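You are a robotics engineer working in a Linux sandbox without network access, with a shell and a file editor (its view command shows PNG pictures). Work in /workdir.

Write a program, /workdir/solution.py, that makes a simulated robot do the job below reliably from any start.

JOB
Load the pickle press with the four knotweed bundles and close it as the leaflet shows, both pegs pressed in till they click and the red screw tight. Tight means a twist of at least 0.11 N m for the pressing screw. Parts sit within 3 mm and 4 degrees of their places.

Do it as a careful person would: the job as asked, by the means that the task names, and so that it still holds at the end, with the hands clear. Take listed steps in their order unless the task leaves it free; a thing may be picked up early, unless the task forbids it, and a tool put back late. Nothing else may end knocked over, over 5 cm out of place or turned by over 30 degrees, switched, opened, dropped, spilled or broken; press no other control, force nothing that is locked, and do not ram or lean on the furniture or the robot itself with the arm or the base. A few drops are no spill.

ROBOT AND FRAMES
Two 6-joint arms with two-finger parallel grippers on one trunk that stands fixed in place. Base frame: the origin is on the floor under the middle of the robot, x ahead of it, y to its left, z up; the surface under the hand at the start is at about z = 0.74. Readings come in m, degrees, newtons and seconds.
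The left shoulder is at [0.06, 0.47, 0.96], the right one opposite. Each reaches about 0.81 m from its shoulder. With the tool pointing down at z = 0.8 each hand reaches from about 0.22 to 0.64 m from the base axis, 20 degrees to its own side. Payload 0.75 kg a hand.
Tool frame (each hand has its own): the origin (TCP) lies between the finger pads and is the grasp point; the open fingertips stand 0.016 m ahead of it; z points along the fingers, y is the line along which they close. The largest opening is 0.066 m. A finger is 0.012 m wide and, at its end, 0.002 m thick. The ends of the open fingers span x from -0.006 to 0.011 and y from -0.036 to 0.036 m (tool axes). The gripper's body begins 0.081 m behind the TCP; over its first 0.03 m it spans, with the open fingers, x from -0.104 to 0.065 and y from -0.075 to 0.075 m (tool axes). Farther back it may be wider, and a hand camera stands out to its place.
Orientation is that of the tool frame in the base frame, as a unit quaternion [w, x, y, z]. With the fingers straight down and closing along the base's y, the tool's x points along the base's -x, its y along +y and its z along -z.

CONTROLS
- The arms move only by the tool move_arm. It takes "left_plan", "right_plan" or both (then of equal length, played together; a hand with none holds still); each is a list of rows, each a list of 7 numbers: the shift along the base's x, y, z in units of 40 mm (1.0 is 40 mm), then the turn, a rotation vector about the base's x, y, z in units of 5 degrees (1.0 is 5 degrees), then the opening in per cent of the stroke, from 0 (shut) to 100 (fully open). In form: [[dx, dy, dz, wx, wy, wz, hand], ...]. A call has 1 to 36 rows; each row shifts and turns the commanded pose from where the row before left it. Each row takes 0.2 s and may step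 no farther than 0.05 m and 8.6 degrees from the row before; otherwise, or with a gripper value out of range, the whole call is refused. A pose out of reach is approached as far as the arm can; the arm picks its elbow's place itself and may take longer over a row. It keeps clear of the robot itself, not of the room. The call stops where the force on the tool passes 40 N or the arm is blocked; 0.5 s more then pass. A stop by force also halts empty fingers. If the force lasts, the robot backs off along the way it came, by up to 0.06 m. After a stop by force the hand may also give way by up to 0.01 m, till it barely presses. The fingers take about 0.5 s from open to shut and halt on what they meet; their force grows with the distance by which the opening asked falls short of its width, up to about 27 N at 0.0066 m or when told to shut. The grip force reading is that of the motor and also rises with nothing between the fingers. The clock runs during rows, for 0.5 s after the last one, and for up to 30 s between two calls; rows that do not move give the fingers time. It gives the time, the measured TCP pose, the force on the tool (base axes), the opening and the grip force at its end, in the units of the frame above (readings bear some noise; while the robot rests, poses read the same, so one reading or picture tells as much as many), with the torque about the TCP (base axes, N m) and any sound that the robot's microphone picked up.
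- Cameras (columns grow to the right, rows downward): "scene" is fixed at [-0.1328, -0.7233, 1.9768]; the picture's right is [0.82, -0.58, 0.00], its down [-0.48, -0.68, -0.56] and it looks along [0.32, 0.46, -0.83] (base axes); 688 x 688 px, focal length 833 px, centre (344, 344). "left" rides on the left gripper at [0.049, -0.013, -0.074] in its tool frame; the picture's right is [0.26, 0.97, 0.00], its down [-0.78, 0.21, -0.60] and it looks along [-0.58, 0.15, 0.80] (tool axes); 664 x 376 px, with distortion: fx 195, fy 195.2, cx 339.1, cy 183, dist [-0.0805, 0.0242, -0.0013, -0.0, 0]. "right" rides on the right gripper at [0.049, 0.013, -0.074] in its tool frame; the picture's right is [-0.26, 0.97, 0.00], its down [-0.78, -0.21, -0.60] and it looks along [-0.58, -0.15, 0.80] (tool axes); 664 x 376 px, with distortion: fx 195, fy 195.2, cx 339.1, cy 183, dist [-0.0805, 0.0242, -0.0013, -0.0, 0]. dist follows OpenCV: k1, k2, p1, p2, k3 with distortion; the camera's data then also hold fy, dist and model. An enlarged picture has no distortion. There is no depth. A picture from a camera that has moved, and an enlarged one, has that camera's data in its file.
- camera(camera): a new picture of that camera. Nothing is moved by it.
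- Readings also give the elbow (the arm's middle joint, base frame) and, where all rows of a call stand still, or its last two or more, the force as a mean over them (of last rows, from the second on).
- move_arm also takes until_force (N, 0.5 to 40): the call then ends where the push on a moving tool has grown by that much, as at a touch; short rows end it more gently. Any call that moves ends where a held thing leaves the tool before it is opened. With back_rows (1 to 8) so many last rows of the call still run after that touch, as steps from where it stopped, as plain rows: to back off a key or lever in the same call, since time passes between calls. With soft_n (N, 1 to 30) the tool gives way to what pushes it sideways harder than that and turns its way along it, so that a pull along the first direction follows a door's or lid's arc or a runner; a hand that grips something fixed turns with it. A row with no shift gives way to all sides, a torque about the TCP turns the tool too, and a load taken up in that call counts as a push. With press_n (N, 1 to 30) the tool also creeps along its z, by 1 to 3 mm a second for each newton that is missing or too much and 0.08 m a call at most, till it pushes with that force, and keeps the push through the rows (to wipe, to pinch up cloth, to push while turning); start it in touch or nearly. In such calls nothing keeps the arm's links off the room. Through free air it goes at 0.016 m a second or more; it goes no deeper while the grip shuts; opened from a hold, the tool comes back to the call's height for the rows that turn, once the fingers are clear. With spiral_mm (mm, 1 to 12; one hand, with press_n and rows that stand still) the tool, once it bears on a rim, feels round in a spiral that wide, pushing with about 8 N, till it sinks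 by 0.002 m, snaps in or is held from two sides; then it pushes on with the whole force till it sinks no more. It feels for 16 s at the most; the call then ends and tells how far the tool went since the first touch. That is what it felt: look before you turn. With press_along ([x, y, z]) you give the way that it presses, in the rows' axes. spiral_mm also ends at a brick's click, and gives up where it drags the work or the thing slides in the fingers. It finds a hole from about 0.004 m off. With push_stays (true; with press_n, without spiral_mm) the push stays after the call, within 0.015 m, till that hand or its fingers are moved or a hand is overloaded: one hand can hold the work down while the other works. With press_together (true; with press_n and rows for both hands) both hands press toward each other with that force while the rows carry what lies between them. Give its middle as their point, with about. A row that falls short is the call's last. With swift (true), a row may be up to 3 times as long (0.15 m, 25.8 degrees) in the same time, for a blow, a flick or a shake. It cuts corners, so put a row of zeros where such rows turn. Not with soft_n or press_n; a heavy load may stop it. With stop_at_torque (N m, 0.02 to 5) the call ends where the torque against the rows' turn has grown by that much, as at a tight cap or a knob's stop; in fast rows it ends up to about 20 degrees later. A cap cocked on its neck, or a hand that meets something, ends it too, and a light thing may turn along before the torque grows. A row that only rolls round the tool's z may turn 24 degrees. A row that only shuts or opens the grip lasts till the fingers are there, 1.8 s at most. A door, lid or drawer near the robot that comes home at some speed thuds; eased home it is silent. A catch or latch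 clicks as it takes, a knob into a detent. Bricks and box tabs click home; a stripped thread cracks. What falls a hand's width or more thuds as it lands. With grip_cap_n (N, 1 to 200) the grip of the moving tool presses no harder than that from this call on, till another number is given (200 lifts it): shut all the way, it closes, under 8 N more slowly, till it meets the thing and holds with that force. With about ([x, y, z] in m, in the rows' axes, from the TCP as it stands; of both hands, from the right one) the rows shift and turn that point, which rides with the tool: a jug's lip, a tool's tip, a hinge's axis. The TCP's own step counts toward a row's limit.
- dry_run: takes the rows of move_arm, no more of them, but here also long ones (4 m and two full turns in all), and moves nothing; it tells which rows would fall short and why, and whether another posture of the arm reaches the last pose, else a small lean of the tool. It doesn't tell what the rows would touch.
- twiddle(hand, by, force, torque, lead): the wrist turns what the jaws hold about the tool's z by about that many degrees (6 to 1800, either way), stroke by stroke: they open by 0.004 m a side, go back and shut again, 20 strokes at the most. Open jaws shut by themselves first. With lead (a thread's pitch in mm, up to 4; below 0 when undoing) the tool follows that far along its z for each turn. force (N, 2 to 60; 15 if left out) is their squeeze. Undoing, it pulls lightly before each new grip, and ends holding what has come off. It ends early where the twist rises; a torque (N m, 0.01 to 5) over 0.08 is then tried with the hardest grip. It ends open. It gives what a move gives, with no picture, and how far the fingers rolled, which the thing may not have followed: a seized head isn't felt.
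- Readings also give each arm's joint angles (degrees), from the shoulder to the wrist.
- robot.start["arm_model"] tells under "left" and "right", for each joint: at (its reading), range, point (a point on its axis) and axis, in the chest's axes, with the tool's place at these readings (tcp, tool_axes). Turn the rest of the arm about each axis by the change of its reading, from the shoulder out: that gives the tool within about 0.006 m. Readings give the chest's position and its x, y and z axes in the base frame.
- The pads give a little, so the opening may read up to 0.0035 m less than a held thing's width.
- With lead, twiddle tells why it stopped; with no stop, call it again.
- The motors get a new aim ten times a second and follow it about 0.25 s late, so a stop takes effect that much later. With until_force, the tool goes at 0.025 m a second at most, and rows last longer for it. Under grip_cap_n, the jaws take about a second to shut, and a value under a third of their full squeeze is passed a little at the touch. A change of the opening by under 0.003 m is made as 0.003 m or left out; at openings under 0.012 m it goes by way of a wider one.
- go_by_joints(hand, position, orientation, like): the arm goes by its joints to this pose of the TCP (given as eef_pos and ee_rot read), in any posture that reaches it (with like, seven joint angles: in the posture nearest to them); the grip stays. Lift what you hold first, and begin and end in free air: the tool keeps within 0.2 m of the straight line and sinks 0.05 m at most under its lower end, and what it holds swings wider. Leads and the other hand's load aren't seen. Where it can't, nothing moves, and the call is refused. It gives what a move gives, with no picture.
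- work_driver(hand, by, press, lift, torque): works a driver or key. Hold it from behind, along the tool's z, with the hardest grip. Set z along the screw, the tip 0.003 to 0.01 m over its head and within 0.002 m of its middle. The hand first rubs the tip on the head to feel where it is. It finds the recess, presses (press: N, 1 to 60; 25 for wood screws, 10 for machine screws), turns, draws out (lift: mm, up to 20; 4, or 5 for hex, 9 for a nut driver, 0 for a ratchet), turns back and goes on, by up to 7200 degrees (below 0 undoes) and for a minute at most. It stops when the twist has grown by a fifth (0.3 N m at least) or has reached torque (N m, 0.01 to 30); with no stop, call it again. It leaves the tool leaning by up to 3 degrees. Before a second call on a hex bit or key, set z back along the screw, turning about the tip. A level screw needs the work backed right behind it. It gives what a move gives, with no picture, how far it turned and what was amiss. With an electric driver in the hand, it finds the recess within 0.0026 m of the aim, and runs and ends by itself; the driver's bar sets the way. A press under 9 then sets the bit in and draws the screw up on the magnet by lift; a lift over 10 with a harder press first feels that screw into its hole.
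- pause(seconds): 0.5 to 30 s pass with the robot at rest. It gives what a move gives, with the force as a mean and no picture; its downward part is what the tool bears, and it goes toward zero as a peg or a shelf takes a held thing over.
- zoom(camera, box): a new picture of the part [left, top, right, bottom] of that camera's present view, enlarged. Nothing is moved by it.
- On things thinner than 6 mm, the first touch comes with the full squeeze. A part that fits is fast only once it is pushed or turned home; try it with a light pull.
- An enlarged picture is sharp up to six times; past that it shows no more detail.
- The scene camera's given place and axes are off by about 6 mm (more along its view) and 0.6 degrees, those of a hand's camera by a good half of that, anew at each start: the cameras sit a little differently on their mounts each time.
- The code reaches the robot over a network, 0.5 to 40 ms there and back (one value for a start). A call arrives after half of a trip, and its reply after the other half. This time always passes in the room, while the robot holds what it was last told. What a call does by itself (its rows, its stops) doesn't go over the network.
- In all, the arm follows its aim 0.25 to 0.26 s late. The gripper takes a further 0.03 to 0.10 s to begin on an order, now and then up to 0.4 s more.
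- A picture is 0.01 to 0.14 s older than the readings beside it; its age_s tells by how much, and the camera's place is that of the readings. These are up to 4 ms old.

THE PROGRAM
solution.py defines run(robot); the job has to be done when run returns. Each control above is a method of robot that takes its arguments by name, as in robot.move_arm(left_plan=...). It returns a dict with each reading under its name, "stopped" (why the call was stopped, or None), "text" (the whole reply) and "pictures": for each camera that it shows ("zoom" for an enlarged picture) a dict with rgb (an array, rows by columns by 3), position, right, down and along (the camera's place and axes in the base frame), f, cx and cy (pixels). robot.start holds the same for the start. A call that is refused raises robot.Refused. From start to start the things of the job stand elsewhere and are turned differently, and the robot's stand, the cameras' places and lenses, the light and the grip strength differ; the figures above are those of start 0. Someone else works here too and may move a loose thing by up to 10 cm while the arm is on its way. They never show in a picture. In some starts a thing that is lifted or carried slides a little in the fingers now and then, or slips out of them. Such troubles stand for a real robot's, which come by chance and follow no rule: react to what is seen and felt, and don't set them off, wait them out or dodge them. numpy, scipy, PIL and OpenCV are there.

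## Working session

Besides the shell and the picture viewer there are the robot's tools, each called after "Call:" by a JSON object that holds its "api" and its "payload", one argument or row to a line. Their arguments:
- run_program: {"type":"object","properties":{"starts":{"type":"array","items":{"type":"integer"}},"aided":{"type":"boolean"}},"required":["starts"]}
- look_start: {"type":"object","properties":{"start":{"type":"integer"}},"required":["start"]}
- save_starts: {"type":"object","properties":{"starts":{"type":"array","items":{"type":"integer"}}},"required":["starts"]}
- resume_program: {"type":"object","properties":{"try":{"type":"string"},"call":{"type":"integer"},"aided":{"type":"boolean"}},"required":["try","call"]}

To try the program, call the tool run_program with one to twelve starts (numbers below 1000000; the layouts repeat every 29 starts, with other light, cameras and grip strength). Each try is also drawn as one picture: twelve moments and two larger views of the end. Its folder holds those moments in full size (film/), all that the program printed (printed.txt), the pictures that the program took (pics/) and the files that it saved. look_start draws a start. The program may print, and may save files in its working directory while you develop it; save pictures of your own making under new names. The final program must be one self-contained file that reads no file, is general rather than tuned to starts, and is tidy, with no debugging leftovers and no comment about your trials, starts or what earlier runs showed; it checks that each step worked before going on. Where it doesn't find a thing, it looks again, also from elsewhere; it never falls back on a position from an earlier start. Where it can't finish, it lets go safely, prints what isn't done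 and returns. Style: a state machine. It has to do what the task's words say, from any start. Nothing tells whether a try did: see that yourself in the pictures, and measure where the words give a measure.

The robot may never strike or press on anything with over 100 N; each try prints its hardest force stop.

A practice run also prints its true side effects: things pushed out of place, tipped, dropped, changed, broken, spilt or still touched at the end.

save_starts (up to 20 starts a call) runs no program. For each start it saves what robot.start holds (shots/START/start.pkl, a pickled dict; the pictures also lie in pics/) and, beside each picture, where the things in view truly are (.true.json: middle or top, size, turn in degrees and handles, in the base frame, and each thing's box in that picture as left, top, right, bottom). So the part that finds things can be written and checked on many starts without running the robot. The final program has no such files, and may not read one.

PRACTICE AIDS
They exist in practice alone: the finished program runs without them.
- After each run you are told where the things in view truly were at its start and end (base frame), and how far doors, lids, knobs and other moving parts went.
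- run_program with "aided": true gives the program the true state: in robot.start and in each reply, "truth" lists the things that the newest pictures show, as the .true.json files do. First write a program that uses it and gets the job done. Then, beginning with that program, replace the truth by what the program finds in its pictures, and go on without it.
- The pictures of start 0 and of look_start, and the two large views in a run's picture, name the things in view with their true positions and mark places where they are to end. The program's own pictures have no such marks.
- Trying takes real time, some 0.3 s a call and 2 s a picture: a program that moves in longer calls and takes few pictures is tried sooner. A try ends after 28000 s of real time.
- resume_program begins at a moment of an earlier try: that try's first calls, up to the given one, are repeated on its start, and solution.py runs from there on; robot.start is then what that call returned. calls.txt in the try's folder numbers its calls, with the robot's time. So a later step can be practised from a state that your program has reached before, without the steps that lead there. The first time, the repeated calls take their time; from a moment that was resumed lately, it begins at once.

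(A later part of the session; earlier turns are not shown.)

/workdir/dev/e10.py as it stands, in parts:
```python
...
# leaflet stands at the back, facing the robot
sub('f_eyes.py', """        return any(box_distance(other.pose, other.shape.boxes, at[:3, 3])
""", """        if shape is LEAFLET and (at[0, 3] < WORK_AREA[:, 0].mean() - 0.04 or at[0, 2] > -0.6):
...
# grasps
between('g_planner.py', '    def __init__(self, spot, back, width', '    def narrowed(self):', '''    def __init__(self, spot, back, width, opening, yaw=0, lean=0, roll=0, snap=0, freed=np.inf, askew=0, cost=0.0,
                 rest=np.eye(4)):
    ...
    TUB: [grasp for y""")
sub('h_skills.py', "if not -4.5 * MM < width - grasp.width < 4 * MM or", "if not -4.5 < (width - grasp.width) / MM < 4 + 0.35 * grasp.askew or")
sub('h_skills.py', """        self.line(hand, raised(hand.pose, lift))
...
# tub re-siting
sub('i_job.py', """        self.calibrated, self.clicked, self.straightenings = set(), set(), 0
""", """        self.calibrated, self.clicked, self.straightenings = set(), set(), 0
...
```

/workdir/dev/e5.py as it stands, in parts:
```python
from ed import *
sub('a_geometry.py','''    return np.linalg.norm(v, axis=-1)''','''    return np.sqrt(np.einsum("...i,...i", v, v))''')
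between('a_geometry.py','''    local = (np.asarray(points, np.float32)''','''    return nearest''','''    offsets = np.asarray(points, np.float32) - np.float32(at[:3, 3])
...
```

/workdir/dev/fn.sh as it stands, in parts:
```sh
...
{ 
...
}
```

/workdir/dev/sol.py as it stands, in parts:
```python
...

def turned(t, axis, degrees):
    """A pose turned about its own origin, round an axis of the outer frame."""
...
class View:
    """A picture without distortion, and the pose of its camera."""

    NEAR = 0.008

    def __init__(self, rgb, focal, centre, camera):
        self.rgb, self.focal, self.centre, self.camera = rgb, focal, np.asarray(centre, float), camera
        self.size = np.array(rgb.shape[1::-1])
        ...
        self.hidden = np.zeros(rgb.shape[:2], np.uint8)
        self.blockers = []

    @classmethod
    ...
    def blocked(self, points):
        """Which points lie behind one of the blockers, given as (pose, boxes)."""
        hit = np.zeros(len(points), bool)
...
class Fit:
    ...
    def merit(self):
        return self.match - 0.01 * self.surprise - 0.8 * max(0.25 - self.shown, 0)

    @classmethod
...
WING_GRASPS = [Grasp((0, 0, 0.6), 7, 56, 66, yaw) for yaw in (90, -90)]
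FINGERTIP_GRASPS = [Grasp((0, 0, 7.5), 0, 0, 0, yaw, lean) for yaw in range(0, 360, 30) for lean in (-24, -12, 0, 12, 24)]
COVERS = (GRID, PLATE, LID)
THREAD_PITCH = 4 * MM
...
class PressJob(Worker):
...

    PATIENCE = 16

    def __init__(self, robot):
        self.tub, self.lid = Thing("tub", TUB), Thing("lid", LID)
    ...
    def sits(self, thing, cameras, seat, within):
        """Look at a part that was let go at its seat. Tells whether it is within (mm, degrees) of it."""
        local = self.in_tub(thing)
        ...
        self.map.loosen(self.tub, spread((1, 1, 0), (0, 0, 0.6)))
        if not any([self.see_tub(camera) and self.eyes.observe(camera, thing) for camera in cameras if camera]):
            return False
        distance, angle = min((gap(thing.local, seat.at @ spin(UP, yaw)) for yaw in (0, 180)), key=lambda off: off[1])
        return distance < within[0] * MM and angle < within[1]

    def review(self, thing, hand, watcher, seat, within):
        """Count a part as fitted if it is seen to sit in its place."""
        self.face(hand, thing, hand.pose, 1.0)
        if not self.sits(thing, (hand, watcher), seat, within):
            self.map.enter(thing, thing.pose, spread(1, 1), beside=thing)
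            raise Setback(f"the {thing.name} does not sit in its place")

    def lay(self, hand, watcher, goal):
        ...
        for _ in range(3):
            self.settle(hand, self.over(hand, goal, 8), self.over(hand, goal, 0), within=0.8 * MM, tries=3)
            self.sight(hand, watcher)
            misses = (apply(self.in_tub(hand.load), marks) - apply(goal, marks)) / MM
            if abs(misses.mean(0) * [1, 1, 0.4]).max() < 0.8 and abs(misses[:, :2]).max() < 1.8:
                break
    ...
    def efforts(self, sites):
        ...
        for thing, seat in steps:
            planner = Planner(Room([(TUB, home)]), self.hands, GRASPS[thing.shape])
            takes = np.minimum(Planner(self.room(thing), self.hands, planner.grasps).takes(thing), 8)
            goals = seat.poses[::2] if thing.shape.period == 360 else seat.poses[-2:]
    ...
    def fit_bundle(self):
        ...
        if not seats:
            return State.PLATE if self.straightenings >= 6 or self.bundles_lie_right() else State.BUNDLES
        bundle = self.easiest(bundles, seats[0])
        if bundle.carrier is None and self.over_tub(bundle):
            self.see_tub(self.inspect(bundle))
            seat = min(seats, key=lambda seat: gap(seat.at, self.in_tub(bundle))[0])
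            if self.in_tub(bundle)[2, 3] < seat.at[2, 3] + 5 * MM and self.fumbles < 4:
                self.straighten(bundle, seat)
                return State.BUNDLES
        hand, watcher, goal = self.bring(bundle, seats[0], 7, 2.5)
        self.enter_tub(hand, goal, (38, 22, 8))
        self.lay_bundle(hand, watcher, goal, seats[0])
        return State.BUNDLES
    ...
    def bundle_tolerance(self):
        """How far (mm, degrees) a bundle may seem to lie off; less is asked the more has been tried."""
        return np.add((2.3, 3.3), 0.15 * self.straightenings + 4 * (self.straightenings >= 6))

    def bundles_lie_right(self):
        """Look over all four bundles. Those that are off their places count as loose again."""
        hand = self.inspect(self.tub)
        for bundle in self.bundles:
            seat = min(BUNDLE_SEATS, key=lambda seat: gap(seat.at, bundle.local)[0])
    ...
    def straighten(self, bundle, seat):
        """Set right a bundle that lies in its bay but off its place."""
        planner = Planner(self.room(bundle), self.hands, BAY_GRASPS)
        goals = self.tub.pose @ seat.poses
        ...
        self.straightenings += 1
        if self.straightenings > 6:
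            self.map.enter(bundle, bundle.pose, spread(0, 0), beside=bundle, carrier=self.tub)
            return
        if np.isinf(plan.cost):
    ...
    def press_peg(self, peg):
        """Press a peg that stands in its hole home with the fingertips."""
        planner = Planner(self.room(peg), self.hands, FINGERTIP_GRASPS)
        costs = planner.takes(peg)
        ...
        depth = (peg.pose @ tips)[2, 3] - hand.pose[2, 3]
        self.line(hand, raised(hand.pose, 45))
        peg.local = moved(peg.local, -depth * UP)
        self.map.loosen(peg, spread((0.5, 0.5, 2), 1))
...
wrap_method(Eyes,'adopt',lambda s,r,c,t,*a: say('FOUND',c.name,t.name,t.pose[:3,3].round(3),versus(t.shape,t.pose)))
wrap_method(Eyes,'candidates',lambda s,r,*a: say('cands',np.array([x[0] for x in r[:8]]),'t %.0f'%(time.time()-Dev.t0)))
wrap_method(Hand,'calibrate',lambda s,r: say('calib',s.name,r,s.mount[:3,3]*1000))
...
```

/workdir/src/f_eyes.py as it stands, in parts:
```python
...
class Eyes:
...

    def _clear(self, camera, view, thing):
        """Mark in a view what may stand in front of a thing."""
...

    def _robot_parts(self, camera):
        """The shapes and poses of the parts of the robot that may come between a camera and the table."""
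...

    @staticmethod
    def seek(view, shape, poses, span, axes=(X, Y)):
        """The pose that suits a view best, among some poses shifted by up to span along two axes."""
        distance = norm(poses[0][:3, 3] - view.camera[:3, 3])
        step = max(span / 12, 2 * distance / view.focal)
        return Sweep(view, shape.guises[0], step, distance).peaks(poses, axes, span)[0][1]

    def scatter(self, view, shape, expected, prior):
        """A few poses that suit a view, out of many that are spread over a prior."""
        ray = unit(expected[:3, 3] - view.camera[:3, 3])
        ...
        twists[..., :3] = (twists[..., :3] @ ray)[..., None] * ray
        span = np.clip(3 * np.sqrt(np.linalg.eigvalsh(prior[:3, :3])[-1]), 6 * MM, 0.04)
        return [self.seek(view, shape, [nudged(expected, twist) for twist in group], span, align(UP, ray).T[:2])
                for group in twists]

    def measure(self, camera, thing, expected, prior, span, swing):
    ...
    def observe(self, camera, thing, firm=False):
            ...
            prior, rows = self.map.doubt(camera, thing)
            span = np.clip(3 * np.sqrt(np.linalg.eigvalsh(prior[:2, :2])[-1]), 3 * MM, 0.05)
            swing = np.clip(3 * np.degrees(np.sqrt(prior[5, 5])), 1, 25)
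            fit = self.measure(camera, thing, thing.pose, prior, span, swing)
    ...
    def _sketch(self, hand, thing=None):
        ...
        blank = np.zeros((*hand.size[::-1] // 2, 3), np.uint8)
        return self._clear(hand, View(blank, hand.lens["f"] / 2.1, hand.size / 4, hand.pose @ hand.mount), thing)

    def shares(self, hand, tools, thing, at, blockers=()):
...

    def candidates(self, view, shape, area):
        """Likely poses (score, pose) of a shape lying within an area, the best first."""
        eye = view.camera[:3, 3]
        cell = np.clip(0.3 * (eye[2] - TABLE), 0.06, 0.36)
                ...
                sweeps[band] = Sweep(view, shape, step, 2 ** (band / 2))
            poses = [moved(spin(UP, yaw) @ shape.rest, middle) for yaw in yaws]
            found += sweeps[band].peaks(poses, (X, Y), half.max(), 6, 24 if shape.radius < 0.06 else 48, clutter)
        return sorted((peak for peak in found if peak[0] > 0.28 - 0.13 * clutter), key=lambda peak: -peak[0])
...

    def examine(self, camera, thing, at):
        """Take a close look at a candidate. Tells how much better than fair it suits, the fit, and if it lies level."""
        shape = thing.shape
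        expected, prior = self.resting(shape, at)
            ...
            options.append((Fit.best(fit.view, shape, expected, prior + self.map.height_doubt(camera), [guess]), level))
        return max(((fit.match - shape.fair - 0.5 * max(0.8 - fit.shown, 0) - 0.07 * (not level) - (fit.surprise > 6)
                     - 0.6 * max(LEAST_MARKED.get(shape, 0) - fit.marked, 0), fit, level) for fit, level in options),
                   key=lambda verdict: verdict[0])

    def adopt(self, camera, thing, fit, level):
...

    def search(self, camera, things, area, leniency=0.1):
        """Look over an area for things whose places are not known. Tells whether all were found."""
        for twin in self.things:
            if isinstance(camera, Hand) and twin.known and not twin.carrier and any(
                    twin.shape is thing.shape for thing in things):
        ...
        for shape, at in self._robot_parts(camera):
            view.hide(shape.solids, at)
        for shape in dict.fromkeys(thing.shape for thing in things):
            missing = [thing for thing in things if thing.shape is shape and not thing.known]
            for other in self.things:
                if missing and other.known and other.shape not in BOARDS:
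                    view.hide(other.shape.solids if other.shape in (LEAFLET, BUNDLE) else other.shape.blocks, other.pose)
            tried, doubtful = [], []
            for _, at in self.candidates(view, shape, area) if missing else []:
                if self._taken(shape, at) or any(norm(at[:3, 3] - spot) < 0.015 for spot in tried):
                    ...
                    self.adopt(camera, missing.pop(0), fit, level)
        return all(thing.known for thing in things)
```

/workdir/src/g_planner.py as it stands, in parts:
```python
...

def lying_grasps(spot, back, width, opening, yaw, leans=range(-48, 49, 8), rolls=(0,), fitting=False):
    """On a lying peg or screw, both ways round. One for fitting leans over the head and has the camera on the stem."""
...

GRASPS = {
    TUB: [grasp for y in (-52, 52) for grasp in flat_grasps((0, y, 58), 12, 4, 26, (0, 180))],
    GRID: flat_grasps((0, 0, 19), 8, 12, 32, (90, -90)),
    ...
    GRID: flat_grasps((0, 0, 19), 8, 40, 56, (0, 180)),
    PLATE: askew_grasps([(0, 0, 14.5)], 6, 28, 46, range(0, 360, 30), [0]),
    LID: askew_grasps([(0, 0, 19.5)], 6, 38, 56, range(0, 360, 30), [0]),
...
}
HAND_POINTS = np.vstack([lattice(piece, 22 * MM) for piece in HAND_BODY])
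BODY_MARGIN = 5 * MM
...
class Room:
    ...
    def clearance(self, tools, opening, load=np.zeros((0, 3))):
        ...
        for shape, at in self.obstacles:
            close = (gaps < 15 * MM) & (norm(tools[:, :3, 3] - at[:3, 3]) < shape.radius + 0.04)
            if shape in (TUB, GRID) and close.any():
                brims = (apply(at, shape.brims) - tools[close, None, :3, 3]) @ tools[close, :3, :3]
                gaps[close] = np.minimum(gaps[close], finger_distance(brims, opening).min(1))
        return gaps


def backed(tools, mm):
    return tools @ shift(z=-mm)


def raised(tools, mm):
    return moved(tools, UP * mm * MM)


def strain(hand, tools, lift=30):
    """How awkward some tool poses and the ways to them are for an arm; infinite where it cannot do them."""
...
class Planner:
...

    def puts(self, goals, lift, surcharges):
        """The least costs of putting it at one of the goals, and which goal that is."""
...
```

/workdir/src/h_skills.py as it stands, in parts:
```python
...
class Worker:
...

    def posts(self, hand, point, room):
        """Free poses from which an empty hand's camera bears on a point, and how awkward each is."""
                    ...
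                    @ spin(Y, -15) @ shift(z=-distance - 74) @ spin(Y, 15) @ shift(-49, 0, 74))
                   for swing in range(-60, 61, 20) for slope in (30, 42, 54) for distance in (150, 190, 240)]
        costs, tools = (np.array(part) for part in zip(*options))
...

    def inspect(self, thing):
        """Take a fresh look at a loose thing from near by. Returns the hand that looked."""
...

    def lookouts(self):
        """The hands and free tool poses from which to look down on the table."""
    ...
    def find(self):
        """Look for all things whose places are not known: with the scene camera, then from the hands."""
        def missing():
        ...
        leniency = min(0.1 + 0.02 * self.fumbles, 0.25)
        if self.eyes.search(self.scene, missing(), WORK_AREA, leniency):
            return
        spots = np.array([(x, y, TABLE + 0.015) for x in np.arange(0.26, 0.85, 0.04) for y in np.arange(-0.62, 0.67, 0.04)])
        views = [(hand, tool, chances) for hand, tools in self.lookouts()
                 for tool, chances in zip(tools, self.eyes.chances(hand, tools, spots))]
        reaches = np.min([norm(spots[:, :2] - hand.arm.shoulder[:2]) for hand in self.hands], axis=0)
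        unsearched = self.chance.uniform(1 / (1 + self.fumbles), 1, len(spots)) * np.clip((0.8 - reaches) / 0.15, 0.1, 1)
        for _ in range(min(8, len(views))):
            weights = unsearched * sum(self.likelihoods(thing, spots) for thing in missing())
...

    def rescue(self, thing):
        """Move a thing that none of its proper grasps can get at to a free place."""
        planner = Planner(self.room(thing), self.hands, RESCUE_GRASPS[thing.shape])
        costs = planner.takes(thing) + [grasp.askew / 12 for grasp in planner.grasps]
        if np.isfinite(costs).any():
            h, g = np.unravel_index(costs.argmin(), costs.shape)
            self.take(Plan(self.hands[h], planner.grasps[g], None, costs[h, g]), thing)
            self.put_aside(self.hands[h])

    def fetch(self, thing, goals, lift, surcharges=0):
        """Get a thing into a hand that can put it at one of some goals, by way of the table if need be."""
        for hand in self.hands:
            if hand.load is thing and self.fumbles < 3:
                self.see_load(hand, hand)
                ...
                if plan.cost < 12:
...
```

```bash
cd /workdir; cp -r src dev/src_v6; cat > dev/e11.py <<'EOF'
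from ed import *
# twins never explain each other
sub('c_vision.py', "        self.blockers = []\n", "        self.blockers, self.twins = [], []\n")
sub('c_vision.py', """        return self.match - 0.01 * self.surprise - 0.8 * max(0.25 - self.shown, 0)
""", """        mistaken = any(norm(self.pose[:3, 3] - twin) < 16 * MM for twin in self.view.twins)
        return self.match - 0.01 * self.surprise - 0.8 * max(0.25 - self.shown, 0) - mistaken
""")
sub('c_vision.py', '''    """A picture without distortion, and the pose of its camera."""
''', '''    """A picture without distortion, and the pose of its camera.

    hidden: the mask of pixels not to be heeded; blockers: the (pose, boxes) that may stand in front of what is sought
    twins: the places of other things that look like it
    """
''')
sub('c_vision.py', '''        """Which points lie behind one of the blockers, given as (pose, boxes)."""''', '''        """Which points lie behind one of the blockers."""''')
between('f_eyes.py', "    def _clear(self", "    def _robot_parts", '''    def _clear(self, camera, view, thing, strict=False):
        """Mark in a view what may stand in front of a thing or be taken for it; if strict, also what is half clear."""
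        camera.mask(view, held=thing is not None and thing.carrier is camera)
        others = [other for other in self.things if other.known and other is not thing
                  and other.shape not in BOARDS and other.carrier is not camera]
        view.blockers = [(other.pose, other.shape.boxes if strict else other.shape.opaque) for other in others]
        view.blockers += [(at, shape.boxes) for shape, at in self._robot_parts(camera)]
        view.twins = [other.pose[:3, 3] for other in others if thing is not None and other.shape is thing.shape]
        return view

''')
sub('f_eyes.py', """        return self._clear(hand, View(blank, hand.lens["f"] / 2.1, hand.size / 4, hand.pose @ hand.mount), thing)
""", """        view = View(blank, hand.lens["f"] / 2.1, hand.size / 4, hand.pose @ hand.mount)
        return self._clear(hand, view, thing, strict=True)
""")
sub('f_eyes.py', """            span = np.clip(3 * np.sqrt(np.linalg.eigvalsh(prior[:2, :2])[-1]), 3 * MM, 0.05)
""", """            ray = unit((thing.pose - camera.pose @ camera.mount)[:3, 3])
            flatten = np.column_stack([np.eye(2), ray[:2] / max(-ray[2], 0.4)])
            span = np.clip(3 * np.sqrt(np.linalg.eigvalsh(flatten @ prior[:3, :3] @ flatten.T)[-1]), 4 * MM, 0.05)
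""")
sub('f_eyes.py', """        span = np.clip(3 * np.sqrt(np.linalg.eigvalsh(prior[:3, :3])[-1]), 6 * MM, 0.04)
        return [self.seek(view, shape, [nudged(expected, twist) for twist in group], span, align(UP, ray).T[:2])
                for group in twists]
""", """        axes = align(UP, ray).T[:2]
        span = np.clip(3 * np.sqrt(np.linalg.eigvalsh(axes @ prior[:3, :3] @ axes.T)[-1]), 8 * MM, 0.04)
        return [self.seek(view, shape, [nudged(expected, twist) for twist in group], span, axes) for group in twists]
""")
sub('f_eyes.py', '''    def candidates(self, view, shape, area):
        """Likely poses (score, pose) of a shape lying within an area, the best first."""
''', '''    @staticmethod
    def candidates(view, shape, area, lies):
        """Likely poses (score, pose) of a shape within an area, at any yaw in one of some lies; the best first."""
''')
sub('f_eyes.py', "            poses = [moved(spin(UP, yaw) @ shape.rest, middle) for yaw in yaws]\n",
 "            poses = [moved(spin(UP, yaw) @ lie, middle) for yaw in yaws for lie in lies]\n")
sub('f_eyes.py', """        return max(((fit.match - shape.fair - 0.5 * max(0.8 - fit.shown, 0) - 0.07 * (not level) - (fit.surprise > 6)
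                     - 0.6 * max(LEAST_MARKED.get(shape, 0) - fit.marked, 0), fit, level) for fit, level in options),
                   key=lambda verdict: verdict[0])
""", """        return max(((self.quality(fit, shape, 0.8) - 0.07 * (not level), fit, level) for fit, level in options),
                   key=lambda verdict: verdict[0])
""")
sub('f_eyes.py', """    def examine(self, camera, thing, at):
        \"\"\"Take a close look at a candidate. Tells how much better than fair it suits, the fit, and if it lies level.\"\"\"
""", """    @staticmethod
    def quality(fit, shape, shown):
        \"\"\"How much better than fair a fit is, where some share of the outline ought to show.\"\"\"
        return (fit.match - shape.fair - 0.5 * max(shown - fit.shown, 0) - (fit.surprise > 6)
                - 0.6 * max(LEAST_MARKED.get(shape, 0) - fit.marked, 0))

    def examine(self, camera, thing, at):
        \"\"\"Take a close look at a candidate. Tells the quality of its fit, that fit, and whether it lies level.\"\"\"
""")
sub('f_eyes.py', """    def search(self, camera, things, area, leniency=0.1):
        \"\"\"Look over an area for things whose places are not known. Tells whether all were found.\"\"\"
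        for twin in self.things:
""", """    def overview(self, camera, things):
        \"\"\"A wide view, without the robot, in which to seek some things.\"\"\"
        for twin in self.things:
""")
sub('f_eyes.py', """            view.hide(shape.solids, at)
        for shape in dict.fromkeys""", """            view.hide(shape.solids, at)
        return view

    def search(self, camera, things, area, leniency=0.1):
        \"\"\"Look over an area for things whose places are not known. Tells whether all were found.\"\"\"
        view = self.overview(camera, things)
        for shape in dict.fromkeys""")
sub('f_eyes.py', "self.candidates(view, shape, area) if missing", "self.candidates(view, shape, area, [shape.rest]) if missing")
sub('f_eyes.py', """        return all(thing.known for thing in things)
""", """        return all(thing.known for thing in things)

    def rummage(self, camera, thing, room, leniency):
        \"\"\"Look round where a thing was last seen for it lying on or in something else in a room, level or not.\"\"\"
        shape, middle = thing.shape, thing.last_seen[:2, 3]
        view = self.overview(camera, [thing])
        for twin in self.things:
            if twin.known and twin.shape is shape:
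                view.hide(shape.solids, twin.pose)
        tilts = [spin(X, 0)] + [spin(axis, side * degrees) for axis, degrees in ((X, 20), (Y, 20), (X, 45)) for side in (-1, 1)]
        best = (-leniency, None, None)
        for height in range(4, 70, 16):
            lies = [raised(tilt @ shape.rest, height) for tilt in tilts]
            peaks = self.candidates(view, shape, np.array([middle - 0.09, middle + 0.09]), lies)
            for at in [at for _, at in peaks if abs(room.distance(apply(at, shape.skin))) < 20 * MM][:2]:
                prior = spread((60, 60, 12), (14, 14, 30))
                fit = self.measure(camera, thing, at, prior, 10 * MM, 12)
                if fit is not None:
                    guesses = self.scatter(fit.view, shape, fit.pose, spread(4, 7))
                    fit = Fit.best(fit.view, shape, at, prior, [fit.pose, *guesses])
                    off = abs(room.distance(apply(fit.pose, shape.skin)) + 2 * MM)
                    quality = self.quality(fit, shape, 0.5) - 10 * max(off - 6 * MM, 0) + min(fit.merit(), 0)
                    best = max(best, (quality, fit, prior), key=lambda verdict: verdict[0])
        _, fit, prior = best
        if fit is not None:
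            self.map.enter(thing, fit.pose, spread((8, 8, 8), 8), beside=camera)
            if not self.observe(camera, thing, firm=True):
                self.map.forget(thing)
""")
sub('f_eyes.py', "        best = (-leniency, None, None)\n", "        best = (-leniency, None)\n")
sub('f_eyes.py', "(quality, fit, prior), key", "(quality, fit), key")
sub('f_eyes.py', "        _, fit, prior = best\n", "        fit = best[1]\n")
# geometry helpers move up
sub('g_planner.py', '''def backed(tools, mm):
    return tools @ shift(z=-mm)


def raised(tools, mm):
    return moved(tools, UP * mm * MM)


''', '')
sub('a_geometry.py', '''def turned(t, axis, degrees):''', '''def raised(t, mm):
    return moved(t, UP * mm * MM)


def backed(t, mm):
    return t @ shift(z=-mm)


def turned(t, axis, degrees):''')
# the hand's body against thin rims
sub('g_planner.py', """            close = (gaps < 15 * MM) & (norm(tools[:, :3, 3] - at[:3, 3]) < shape.radius + 0.04)
            if shape in (TUB, GRID) and close.any():
                brims = (apply(at, shape.brims) - tools[close, None, :3, 3]) @ tools[close, :3, :3]
                gaps[close] = np.minimum(gaps[close], finger_distance(brims, opening).min(1))
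""", """            close = (gaps < 15 * MM) & (norm(tools[:, :3, 3] - at[:3, 3]) < shape.radius + 0.08)
            if shape in (TUB, GRID) and close.any():
                brims = (apply(at, shape.brims) - tools[close, None, :3, 3]) @ tools[close, :3, :3]
                found = finger_distance(brims, opening)
                if shape is TUB:
                    boxes = hand_shape(opening).boxes
                    found = np.min([found, box_distance(np.eye(4), boxes[:3], brims) - BODY_MARGIN,
                                    box_distance(np.eye(4), boxes[4:6], brims)], axis=0)
                gaps[close] = np.minimum(gaps[close], found.min(1))
""")
# rescue grasps
between('g_planner.py', "def lying_grasps", "GRASPS = {\n    TUB", '''def lying_grasps(spot, back, width, opening, yaw, leans=range(-48, 49, 8), rolls=(0,), askews=(0,), fitting=False):
    """On a lying peg or screw, both ways round. One for fitting leans over the head and has the camera on the stem."""
    return [Grasp(spot, back, width, opening, yaw + flip, lean * way, roll, askew=askew, rest=PEG.rest,
                  cost=((lean - 38) / 20) ** 2 if fitting and way == 1 and lean >= 16 else np.inf)
            for flip, way in ((0, 1), (180, -1)) for lean in leans for roll in rolls for askew in askews]


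def far_grasps(spots, back, width, opening, yaws, askews=(0,), rolls=(0,)):
    """For things that are out of the other grasps' reach: leaning far over, and maybe not square to the thing."""
    return [Grasp(spot, back, width, opening, yaw, lean, roll, askew=askew)
            for spot in spots for yaw in yaws for askew in askews for roll in rolls for lean in FAR_LEANS]


def fingertip_grasps(shape, leans, rest):
    """The shut fingertips on top of a shape."""
    top = (shape.points @ rest[2, :3]).max() / MM
    return [Grasp((0, 0, top), 0, 0, 0, yaw, lean, rest=rest) for yaw in range(0, 360, 30) for lean in leans]


FAR_LEANS, ASKEWS = range(-54, 55, 9), range(-45, 46, 15)
''')
between('g_planner.py', "    PLATE: askew_grasps", "HAND_POINTS =", '''    PLATE: far_grasps([(0, 0, 14.5)], 6, 28, 46, range(0, 360, 30)),
    LID: far_grasps([(0, 0, 19.5)], 6, 38, 56, range(0, 360, 30)),
    BUNDLE: (far_grasps([(0, y, 0) for y in (-28, 0, 28)], 5, 29, 62, (90, -90), (-40, -20, 0, 20, 40))
             + far_grasps([(0, y, 0) for y in (-28, 0, 28)], 3, 27.3, 37, (90, -90), rolls=(-33, 33))),
    PEG: (lying_grasps((0, 0, 0), 4, 20, 40, -90, FAR_LEANS, askews=ASKEWS)
          + lying_grasps((0, 7.9, 0), 4, 30.8, 48, 0, FAR_LEANS, askews=ASKEWS[1:-1])),
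    SCREW: (lying_grasps((0, 26, 0), 5, 14.4, 34, -90, FAR_LEANS[:7], askews=ASKEWS)
            + lying_grasps((0, -0.6, 0), 5, 56, 66, -90, FAR_LEANS, askews=(-10, 0, 10))
            + lying_grasps((21.5, -0.6, 0), 5, 15.8, 36, 0, FAR_LEANS[6:], askews=ASKEWS[1:-1])
            + lying_grasps((-21.5, -0.6, 0), 5, 15.8, 36, 180, FAR_LEANS[6:], askews=ASKEWS[1:-1])),
}
''')
sub('g_planner.py', '''    def puts(self, goals, lift, surcharges):''', '''    def handiest(self, thing):
        """The plan that just gets at a thing most easily."""
        costs = self.takes(thing) + [grasp.askew / 12 for grasp in self.grasps]
        h, g = np.unravel_index(costs.argmin(), costs.shape)
        return Plan(self.hands[h], self.grasps[g], None, costs[h, g])

    def puts(self, goals, lift, surcharges):''')
# looking
sub('h_skills.py', "    def posts(self, hand, point, room):", "    def posts(self, hand, point, room, slopes=(30, 42, 54)):")
sub('h_skills.py', "for slope in (30, 42, 54) for distance", "for slope in slopes for distance")
between('h_skills.py', "    def inspect(self, thing):", "    def lookouts", '''    def overlook(self, sights):
        """Bring an empty hand to where it looks down best on some (thing, pose) pairs. Returns that hand."""
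        options = []
        for hand in self.hands:
            if not hand.load:
                tools, costs = self.posts(hand, np.r_[sights[0][1][:2, 3], TABLE + 0.04], self.room(), (42, 54, 66, 78))
                shares = np.mean([self.eyes.shares(hand, tools, thing, at) for thing, at in sights], axis=0)
                whims = self.chance.uniform(0, 0.15 * self.fumbles, len(costs))
                costs = costs + whims - 2 * tools[:, 2, 3] - 2.5 * shares + 0.2 * (hand in self.parked)
                options += [(cost, hand, tool) for cost, tool in zip(costs, tools)]
        if not options:
            raise Setback(f"no hand can look at the {sights[0][0].name}")
        _, hand, tool = min(options, key=lambda option: option[0])
        self.park(self.other(hand))
        self.travel(hand, tool)
        return hand

    def inspect(self, thing, contents=()):
        """Take a fresh look at a loose thing, from where its contents show too. Returns the hand that looked."""
        hand = self.overlook([(part, part.pose) for part in (thing, *contents)])
        self.map.loosen(thing, spread((3, 3, 1), 3))
        self.look(hand, thing)
        return hand

''')
sub('h_skills.py', """        if self.eyes.search(self.scene, missing(), WORK_AREA, leniency):
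            return
""", """        self.eyes.search(self.scene, missing(), WORK_AREA, leniency)
        for thing in missing():
            room, at = self.room(thing), thing.last_seen
            if at is not None and (self.fumbles > 1 or room.leeway(apply(at, thing.shape.skin)) < 5 * MM):
                self.eyes.rummage(self.overlook([(thing, at)]), thing, room, leniency - 0.04)
        if not missing():
            return
""")
sub('h_skills.py', '''        """Look for all things whose places are not known: with the scene camera, then from the hands."""''',
 '''        """Look for all things whose places are not known: with the scene camera, on and in others, then all round."""''')
between('h_skills.py', "    def rescue(self, thing):", "    def fetch(", '''    def rescue(self, thing):
        """Move a thing that none of its proper grasps can get at to a free place, or else draw it nearer."""
        plan = Planner(self.room(thing), self.hands, RESCUE_GRASPS[thing.shape]).handiest(thing)
        if np.isfinite(plan.cost) and (self.fumbles % 6 < 5 or thing.shape is TUB):
            self.take(plan, thing)
            self.put_aside(plan.hand)
        elif thing.shape is not TUB:
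            hand, tips = self.touch(thing, thing, fingertip_grasps(thing.shape, range(-63, 64, 9), thing.shape.rest))
            pull = 0.045 * unit((hand.arm.shoulder - tips[:3, 3]) * [1, 1, 0])
            self.map.forget(thing)
            thing.last_seen = moved(thing.last_seen, 0.7 * pull)
            self.line(hand, moved(raised(tips, -6), pull))
            self.line(hand, raised(hand.pose, 50))

    def touch(self, thing, landmark, grasps):
        """Set a hand's shut fingertips on a thing, going by a landmark. Returns the hand and its pose at the touch."""
        plan = Planner(self.room(thing), self.hands, grasps).handiest(thing)
        if np.isinf(plan.cost):
            raise Setback(f"no hand can get at the {thing.name}")
        hand = plan.hand

        def tips(height):
            return raised(thing.pose @ plan.grasp.tool, height)

        self.park(self.other(hand))
        self.face(hand, landmark, tips(50))
        self.look(hand, landmark)
        hand.arm.grip(2 * MM)
        self.travel(hand, tips(26))
        self.look(hand, landmark)
        self.settle(hand, tips(24), tips(10))
        self.lower(hand, tips(0), (2, -1, -4))
        return hand, tips(0)

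''')
between('i_job.py', "        planner = Planner(self.room(peg), self.hands, FINGERTIP_GRASPS)", "        self.line(hand, raised(hand.pose, 45))\n        peg.local", '''        hand, tips = self.touch(peg, self.tub, fingertip_grasps(PEG, range(-24, 25, 12), np.eye(4)))
        clicked = self.push_till_click(hand, raised(tips, -5))
        depth = tips[2, 3] - hand.pose[2, 3]
''')
between('i_job.py', "FINGERTIP_GRASPS =", "COVERS =", "")
sub('i_job.py', "            planner = Planner(Room([(TUB, home)]), self.hands, GRASPS[thing.shape])\n",
 "            press = Room([(TUB, home)] + [(GRID, home @ GRID_SEAT.at)] * (thing.shape is BUNDLE))\n            planner = Planner(press, self.hands, GRASPS[thing.shape])\n")
sub('i_job.py', """within=0.8 * MM, tries=3)
            self.sight(hand, watcher)
""", """within=0.8 * MM, tries=3)
            self.map.loosen(self.tub, spread((0.5, 0.5, 0), (0, 0, 0.3)))
            self.sight(hand, watcher)
""")
sub('i_job.py', """        if bundle.carrier is None and self.over_tub(bundle):
            self.see_tub(self.inspect(bundle))
            seat = min(seats, key=lambda seat: gap(seat.at, self.in_tub(bundle))[0])
            if self.in_tub(bundle)[2, 3] < seat.at[2, 3] + 5 * MM and self.fumbles < 4:
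                self.straighten(bundle, seat)
                return State.BUNDLES
""", """        if bundle.carrier is None and self.over_tub(bundle):
            hand = self.inspect(bundle, [self.tub])
            self.see_tub(hand)
            seat = min(seats, key=lambda seat: gap(seat.at, self.in_tub(bundle))[0])
            if (abs((self.in_tub(bundle) - seat.at)[:3, 3]) < np.array([9, 12, 5]) * MM).all():
                if not self.sits(bundle, [hand], seat, self.bundle_tolerance()):
                    self.straighten(bundle, seat)
                return State.BUNDLES
""")
sub('i_job.py', """        if not any([self.see_tub(camera) and self.eyes.observe(camera, thing) for camera in cameras if camera]):
            return False
        distance, angle = min((gap(thing.local, seat.at @ spin(UP, yaw)) for yaw in (0, 180)), key=lambda off: off[1])
        return distance < within[0] * MM and angle < within[1]
""", """        seen = any([self.see_tub(camera) and self.eyes.observe(camera, thing) for camera in cameras if camera])
        distance, angle = min((gap(thing.local, seat.at @ spin(UP, yaw)) for yaw in (0, 180)), key=lambda off: off[1])
        if not (seen and distance < within[0] * MM and angle < within[1]):
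            self.map.enter(thing, thing.pose, spread(1, 1), beside=thing)
        return thing.carrier is self.tub
""")
sub('i_job.py', '''        """Look at a part that was let go at its seat. Tells whether it is within (mm, degrees) of it."""''',
 '''        """Look at a part at its seat, and count it as fitted if it is within (mm, degrees) of it. Tells which."""''')
sub('i_job.py', """        \"\"\"Count a part as fitted if it is seen to sit in its place.\"\"\"
        self.face(hand, thing, hand.pose, 1.0)
        if not self.sits(thing, (hand, watcher), seat, within):
            self.map.enter(thing, thing.pose, spread(1, 1), beside=thing)
""", """        \"\"\"Make sure that a part that was just let go sits in its place.\"\"\"
        self.face(hand, thing, hand.pose, 1.0)
        if not self.sits(thing, (hand, watcher), seat, within):
""")
between('i_job.py', "        hand = self.inspect(self.tub)\n", "        planner = Planner(self.room(bundle), self.hands, BAY_GRASPS)", '''        hand = self.inspect(self.tub, self.bundles)
        for bundle in self.bundles:
            seat = min(BUNDLE_SEATS, key=lambda seat: gap(seat.at, bundle.local)[0])
            if not self.sits(bundle, [hand], seat, self.bundle_tolerance() + 0.3):
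                self.straightenings += 0.5
                return False
        return True

    def straighten(self, bundle, seat):
        """Set right a bundle that lies in its bay but off its place."""
''')
sub('i_job.py', """        if self.straightenings > 6:
            self.map.enter(bundle, bundle.pose, spread(0, 0), beside=bundle, carrier=self.tub)
""", """        if self.straightenings > self.MOST_STRAIGHTENINGS:
            print("A bundle lies in its bay but could not be brought quite to its place.")
            self.map.enter(bundle, bundle.pose, spread(0, 0), beside=bundle, carrier=self.tub)
""")
sub('i_job.py', "0.15 * self.straightenings + 4 * (self.straightenings >= 6))", "0.12 * self.straightenings)")
sub('i_job.py', """            return State.PLATE if self.straightenings >= 6 or self.bundles_lie_right() else State.BUNDLES
""", """            settled = self.straightenings > self.MOST_STRAIGHTENINGS or self.bundles_lie_right()
            return State.PLATE if settled else State.BUNDLES
""")
sub('i_job.py', "    PATIENCE = 16\n", "    PATIENCE = 16\n    MOST_STRAIGHTENINGS = 7\n")
EOF
cd dev; python3 e11.py; cd ..; sed -i "s/wrap_method(Eyes,'candidates',lambda s,r,\*a: /_cands=Eyes.candidates; Eyes.candidates=lambda s,*a: _cands(*a)\nwrap_method(Eyes,'candidates',lambda s,r,*a: /" dev/hook.py; cat >> dev/hook.py <<'EOF'
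wrap_method(Eyes,'rummage',lambda s,r,c,t,*a: say('RUMMAGE',t.name,t.known and (t.pose[:3,3].round(3),angle_between(t.pose[:3,:3]@t.shape.rest[2,:3],UP).round(),versus(t.shape,t.pose))))
wrap_method(Planner,'handiest',lambda s,r,*a: say('handiest %.1f'%r.cost,r.hand.name,r.grasp.yaw,r.grasp.lean,r.grasp.roll,r.grasp.askew,r.grasp.width))
EOF
python3 dev/build.py; cat > dev/t29.py <<'EOF'
import sys; sys.path.insert(0,'/workdir/dev'); import os; os.chdir('/tmp')
from sol import *
from builtins import print
import glob
job,_=restore(None,sorted(glob.glob('/workdir/runs/056_start25/ck_TUB_*.pkl'),key=lambda f:int(f.split('_')[-1][:-4]))[0])
sh=job.hands[1].arm.shoulder
for t in (job.bundles[0],job.screw,job.pegs[0],job.plate,job.lid,job.grid):
    t.misses=[]; print(t.name)
    for r in (.68,.70,.72,.74,.76,.78):
        row=''
        for yaw in range(0,t.shape.period,15):
            t.local=moved(spin(UP,yaw)@t.shape.rest,np.r_[sh[0]+r,sh[1],TABLE]); ok='.'
            for c,gs in zip('GNRk',(GRASPS[t.shape],[g.narrowed() for g in GRASPS[t.shape]],RESCUE_GRASPS[t.shape],fingertip_grasps(t.shape,range(-63,64,9),t.shape.rest))):
                if np.isfinite(Planner(Room([]),job.hands,gs).takes(t)).any(): ok=c; break
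            row+=ok
        print(r,row)
EOF
time python3 dev/t29.py
```

```text
bundle
0.68 RRGGGGGGGGGR
0.7 kRRGGGGGGGRR
0.72 kkRRRGGGRRRk
0.74 .....N.N....
0.76 ............
0.78 ............
screw
0.68 GGGRGGGGGRGGGGGRGGGGGRGG
0.7 GGGRGGGGGRGGGGGRRGGGRRGG
0.72 GGRRRGGGRRRGGGRRkkkkkRRG
0.74 .....RRR................
0.76 ........................
0.78 ........................
peg
0.68 GGGGGGGGGGGGGGGGGGGGGGGG
0.7 GGRRGGGGGRRGGGRRGGGGGRRG
0.72 kkkRkGGGkRkkkkkkkkkkkkkk
0.74 ........................
0.76 ........................
0.78 ........................
plate
0.68 GGGGGGGGGGGG
0.7 kGkGkGkGkGkG
0.72 kkkkkkkkkkkk
0.74 ............
0.76 ............
0.78 ............
lid
0.68 GGGGGGGGGGGG
0.7 NGNGNGNGNGNG
0.72 kkkkkkkkkkkk
0.74 ............
0.76 ............
0.78 ............
grid
0.68 RRRkGGGGGkRR
0.7 kRkkkGkGkkkR
0.72 kkkkkkkkkkkk
0.74 ............
0.76 ............
0.78 ............
real	0m15.988s
user	0m15.735s
sys	0m0.075s
```

```bash
cd /workdir; . dev/fn.sh; rng 056_start21 478 580 'SIGHT|FEEL|PRINT|WATCHER|TOOK|line|inhand' 200 | head -70
```

```text
[490 631] line right [ 461.1 -261.2  776.8] lag [0.7 0.4 0.9] F [-4.1 -1.4  2.3] w 55.9
[493 634] line right [ 460.4 -260.3  797.6] lag [ 1.7 -0.1  4.2] F [ 0.8  0.7 -5.1] w 37.2
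[494 634] inhand right True [-0.2 -0.  -0.6  0.3  0.3  0.3]
[494 634] TOOK lid right yaw lean roll 90 -27 0 cost 1.4
[496 638] WATCHER left
[500 649] inhand left True [ 0.   0.   0.3  0.3 -1.   0.3]
[501 649] inhand right True [1.8 0.  3.2 1.6 0.2 3.5]
[501 649] SIGHT lid [-3.7 -0.6 78. ] yaw -7.7 tilt 1.2 TRUE [-1.5 -1.3 82.5] yaw -5 tilt 2
[503 652] inhand left True [ 1.5 -0.   1.1  0.6 -0.8  0.2]
[504 652] inhand right True [1.8 0.1 3.3 1.6 0.3 3.5]
[504 652] SIGHT lid [-0.1  0.8 75.8] yaw 0.1 tilt 0.3 TRUE [ 2.2  0.5 79.5] yaw 3 tilt 1
[505 655] line right [404.8  46.  838.3] lag [-0.  -0.4 -0.2] F [0.5 2.7 0.3] w 37.2
[507 673] FEEL None
[508 673] inhand left True [ 1.9  0.1  2.9  0.6 -0.4  1.8]
[509 673] inhand right True [ 1.4  0.2  2.9  0.9 -0.4  3.7]
[509 673] SIGHT lid [-1.2 -1.8 60.8] yaw 0.8 tilt 2.9 TRUE [ 1.2 -2.9 63.5] yaw 1 tilt 4
[511 692] FEEL None
[512 692] inhand left True [1.5 0.3 2.6 1.3 0.9 4. ]
[513 692] inhand right True [2.  0.2 1.7 2.3 1.8 5.8]
[513 692] SIGHT lid [-2.  -6.5 61.1] yaw -2.2 tilt 2.8 TRUE [ 1.4 -7.9 63.5] yaw -1 tilt 4
[515 712] FEEL None
[516 712] inhand left True [2.2 0.5 1.5 1.9 2.8 5.3]
[517 712] inhand right True [2.4 0.3 0.8 2.3 3.7 6.3]
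[517 712] SIGHT lid [-3.1 -9.3 60.7] yaw -2.7 tilt 3.1 TRUE [-0.7 -9.9 63.5] yaw -1 tilt 4
[518 715] line right [410.4  46.6 850.7] lag [ 1.4  3.1 10.4] F [ 0.8  1.  -5.6] w 36.9
[518 715] PRINT Trying to put the lid on: the lid did not sink into the tub
[520 717] inhand right True [2.5 0.3 0.5 2.3 3.8 6.5]
[522 719] WATCHER left
[526 725] inhand left True [-0.  -0.  -0.  -0.  -0.4 -0. ]
[527 725] inhand right True [-0.1 -0.  -0.1  0.2  0.   0.2]
[527 725] SIGHT lid [-1.2 -0.5 84.1] yaw 0.5 tilt 0.2 TRUE [ 2.1 -0.9 84.5] yaw 1 tilt 1
[531 733] inhand left True [-0.1 -0.  -0.1  0.2 -0.   0.2]
[532 733] inhand right True [-0.1 -0.  -0.1  0.3  0.   0.3]
[532 733] SIGHT lid [ 0.3  0.1 77.4] yaw 0.1 tilt 0.2 TRUE [ 3.5 -1.  78.5] yaw 1 tilt 1
[533 736] line right [403.7  46.5 834.9] lag [0.6 0.2 0.8] F [-1.6 -1.4  1.8] w 36.9
[535 754] FEEL None
[536 754] inhand left True [ 1.7  0.2 -1.1  3.5  1.1  4.7]
[537 754] inhand right True [ 0.2 -0.2 -1.9  3.7  1.3  5. ]
[537 754] SIGHT lid [ 0.9 -0.8 64.3] yaw -5.1 tilt 1.7 TRUE [ 6.3 -6.5 66.5] yaw -2 tilt 2
[539 773] FEEL None
[540 773] inhand left True [ 0.4  0.1 -2.   3.4  2.3  5.1]
[541 773] inhand right True [ 0.4 -0.2 -2.2  3.6  2.7  5.3]
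[541 773] SIGHT lid [-1.6 -3.8 64.2] yaw -7.1 tilt 2.5 TRUE [ 3.4 -9.3 66.5] yaw -3 tilt 3
[543 792] FEEL None
[544 792] inhand left True [ 0.7  0.2 -2.1  3.5  3.9  5.5]
[545 792] inhand right True [ 0.7 -0.1 -2.3  3.6  4.3  5.6]
[545 792] SIGHT lid [-3.2 -7.8 64.2] yaw -8.5 tilt 3.4 TRUE [  2.6 -12.8  66.5] yaw -5 tilt 4
[546 795] line right [411.3  48.  854.9] lag [-0.2  0.8  7.8] F [ 1.5  0.9 -5. ] w 36.4
[546 795] PRINT Trying to put the lid on: the lid did not sink into the tub
[548 797] inhand right True [ 0.7 -0.2 -2.5  3.7  4.4  5.6]
[550 799] WATCHER left
[554 805] inhand left True [-0.1  0.   0.  -0.  -0.2  0. ]
[555 805] inhand right True [-0.  -0.   0.1 -0.   0.1  0. ]
[555 805] SIGHT lid [ 1.  -0.5 85. ] yaw -0.2 tilt 0.3 TRUE [ 2.8 -1.5 85.5] yaw 0 tilt 0
[558 811] inhand left True [-0.  -0.   0.2 -0.   0.1 -0. ]
[559 811] inhand right True [ 0.  -0.1  0.1  0.   0.1 -0. ]
[559 811] SIGHT lid [ 0.1 -0.7 76. ] yaw -0.0 tilt 0.2 TRUE [ 2.1 -2.2 76.5] yaw 0 tilt 0
[560 813] line right [403.5  43.  834.4] lag [-0.1 -0.5 -0.4] F [0.1 0.8 1.3] w 36.4
[562 831] FEEL None
[563 831] inhand left True [ 0.   0.   0.2  0.6 -0.   0. ]
[564 831] inhand right True [ 0.  -0.2 -0.   0.8  0.5  0.1]
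[564 831] SIGHT lid [-2.3  2.9 58.9] yaw -2.4 tilt 0.4 TRUE [-0.7  0.7 60.5] yaw 0 tilt 0
[566 835] line right [389.2  15.8 860.9] lag [-0.6  0.2  2.7] F [ 4.7  7.2 -2.4] w 56.4
[580 862] line right [ 571.2 -365.8  765.4] lag [-1.1  0.4 -1.7] F [-3.4 -0.3  2.3] w 33.3
```

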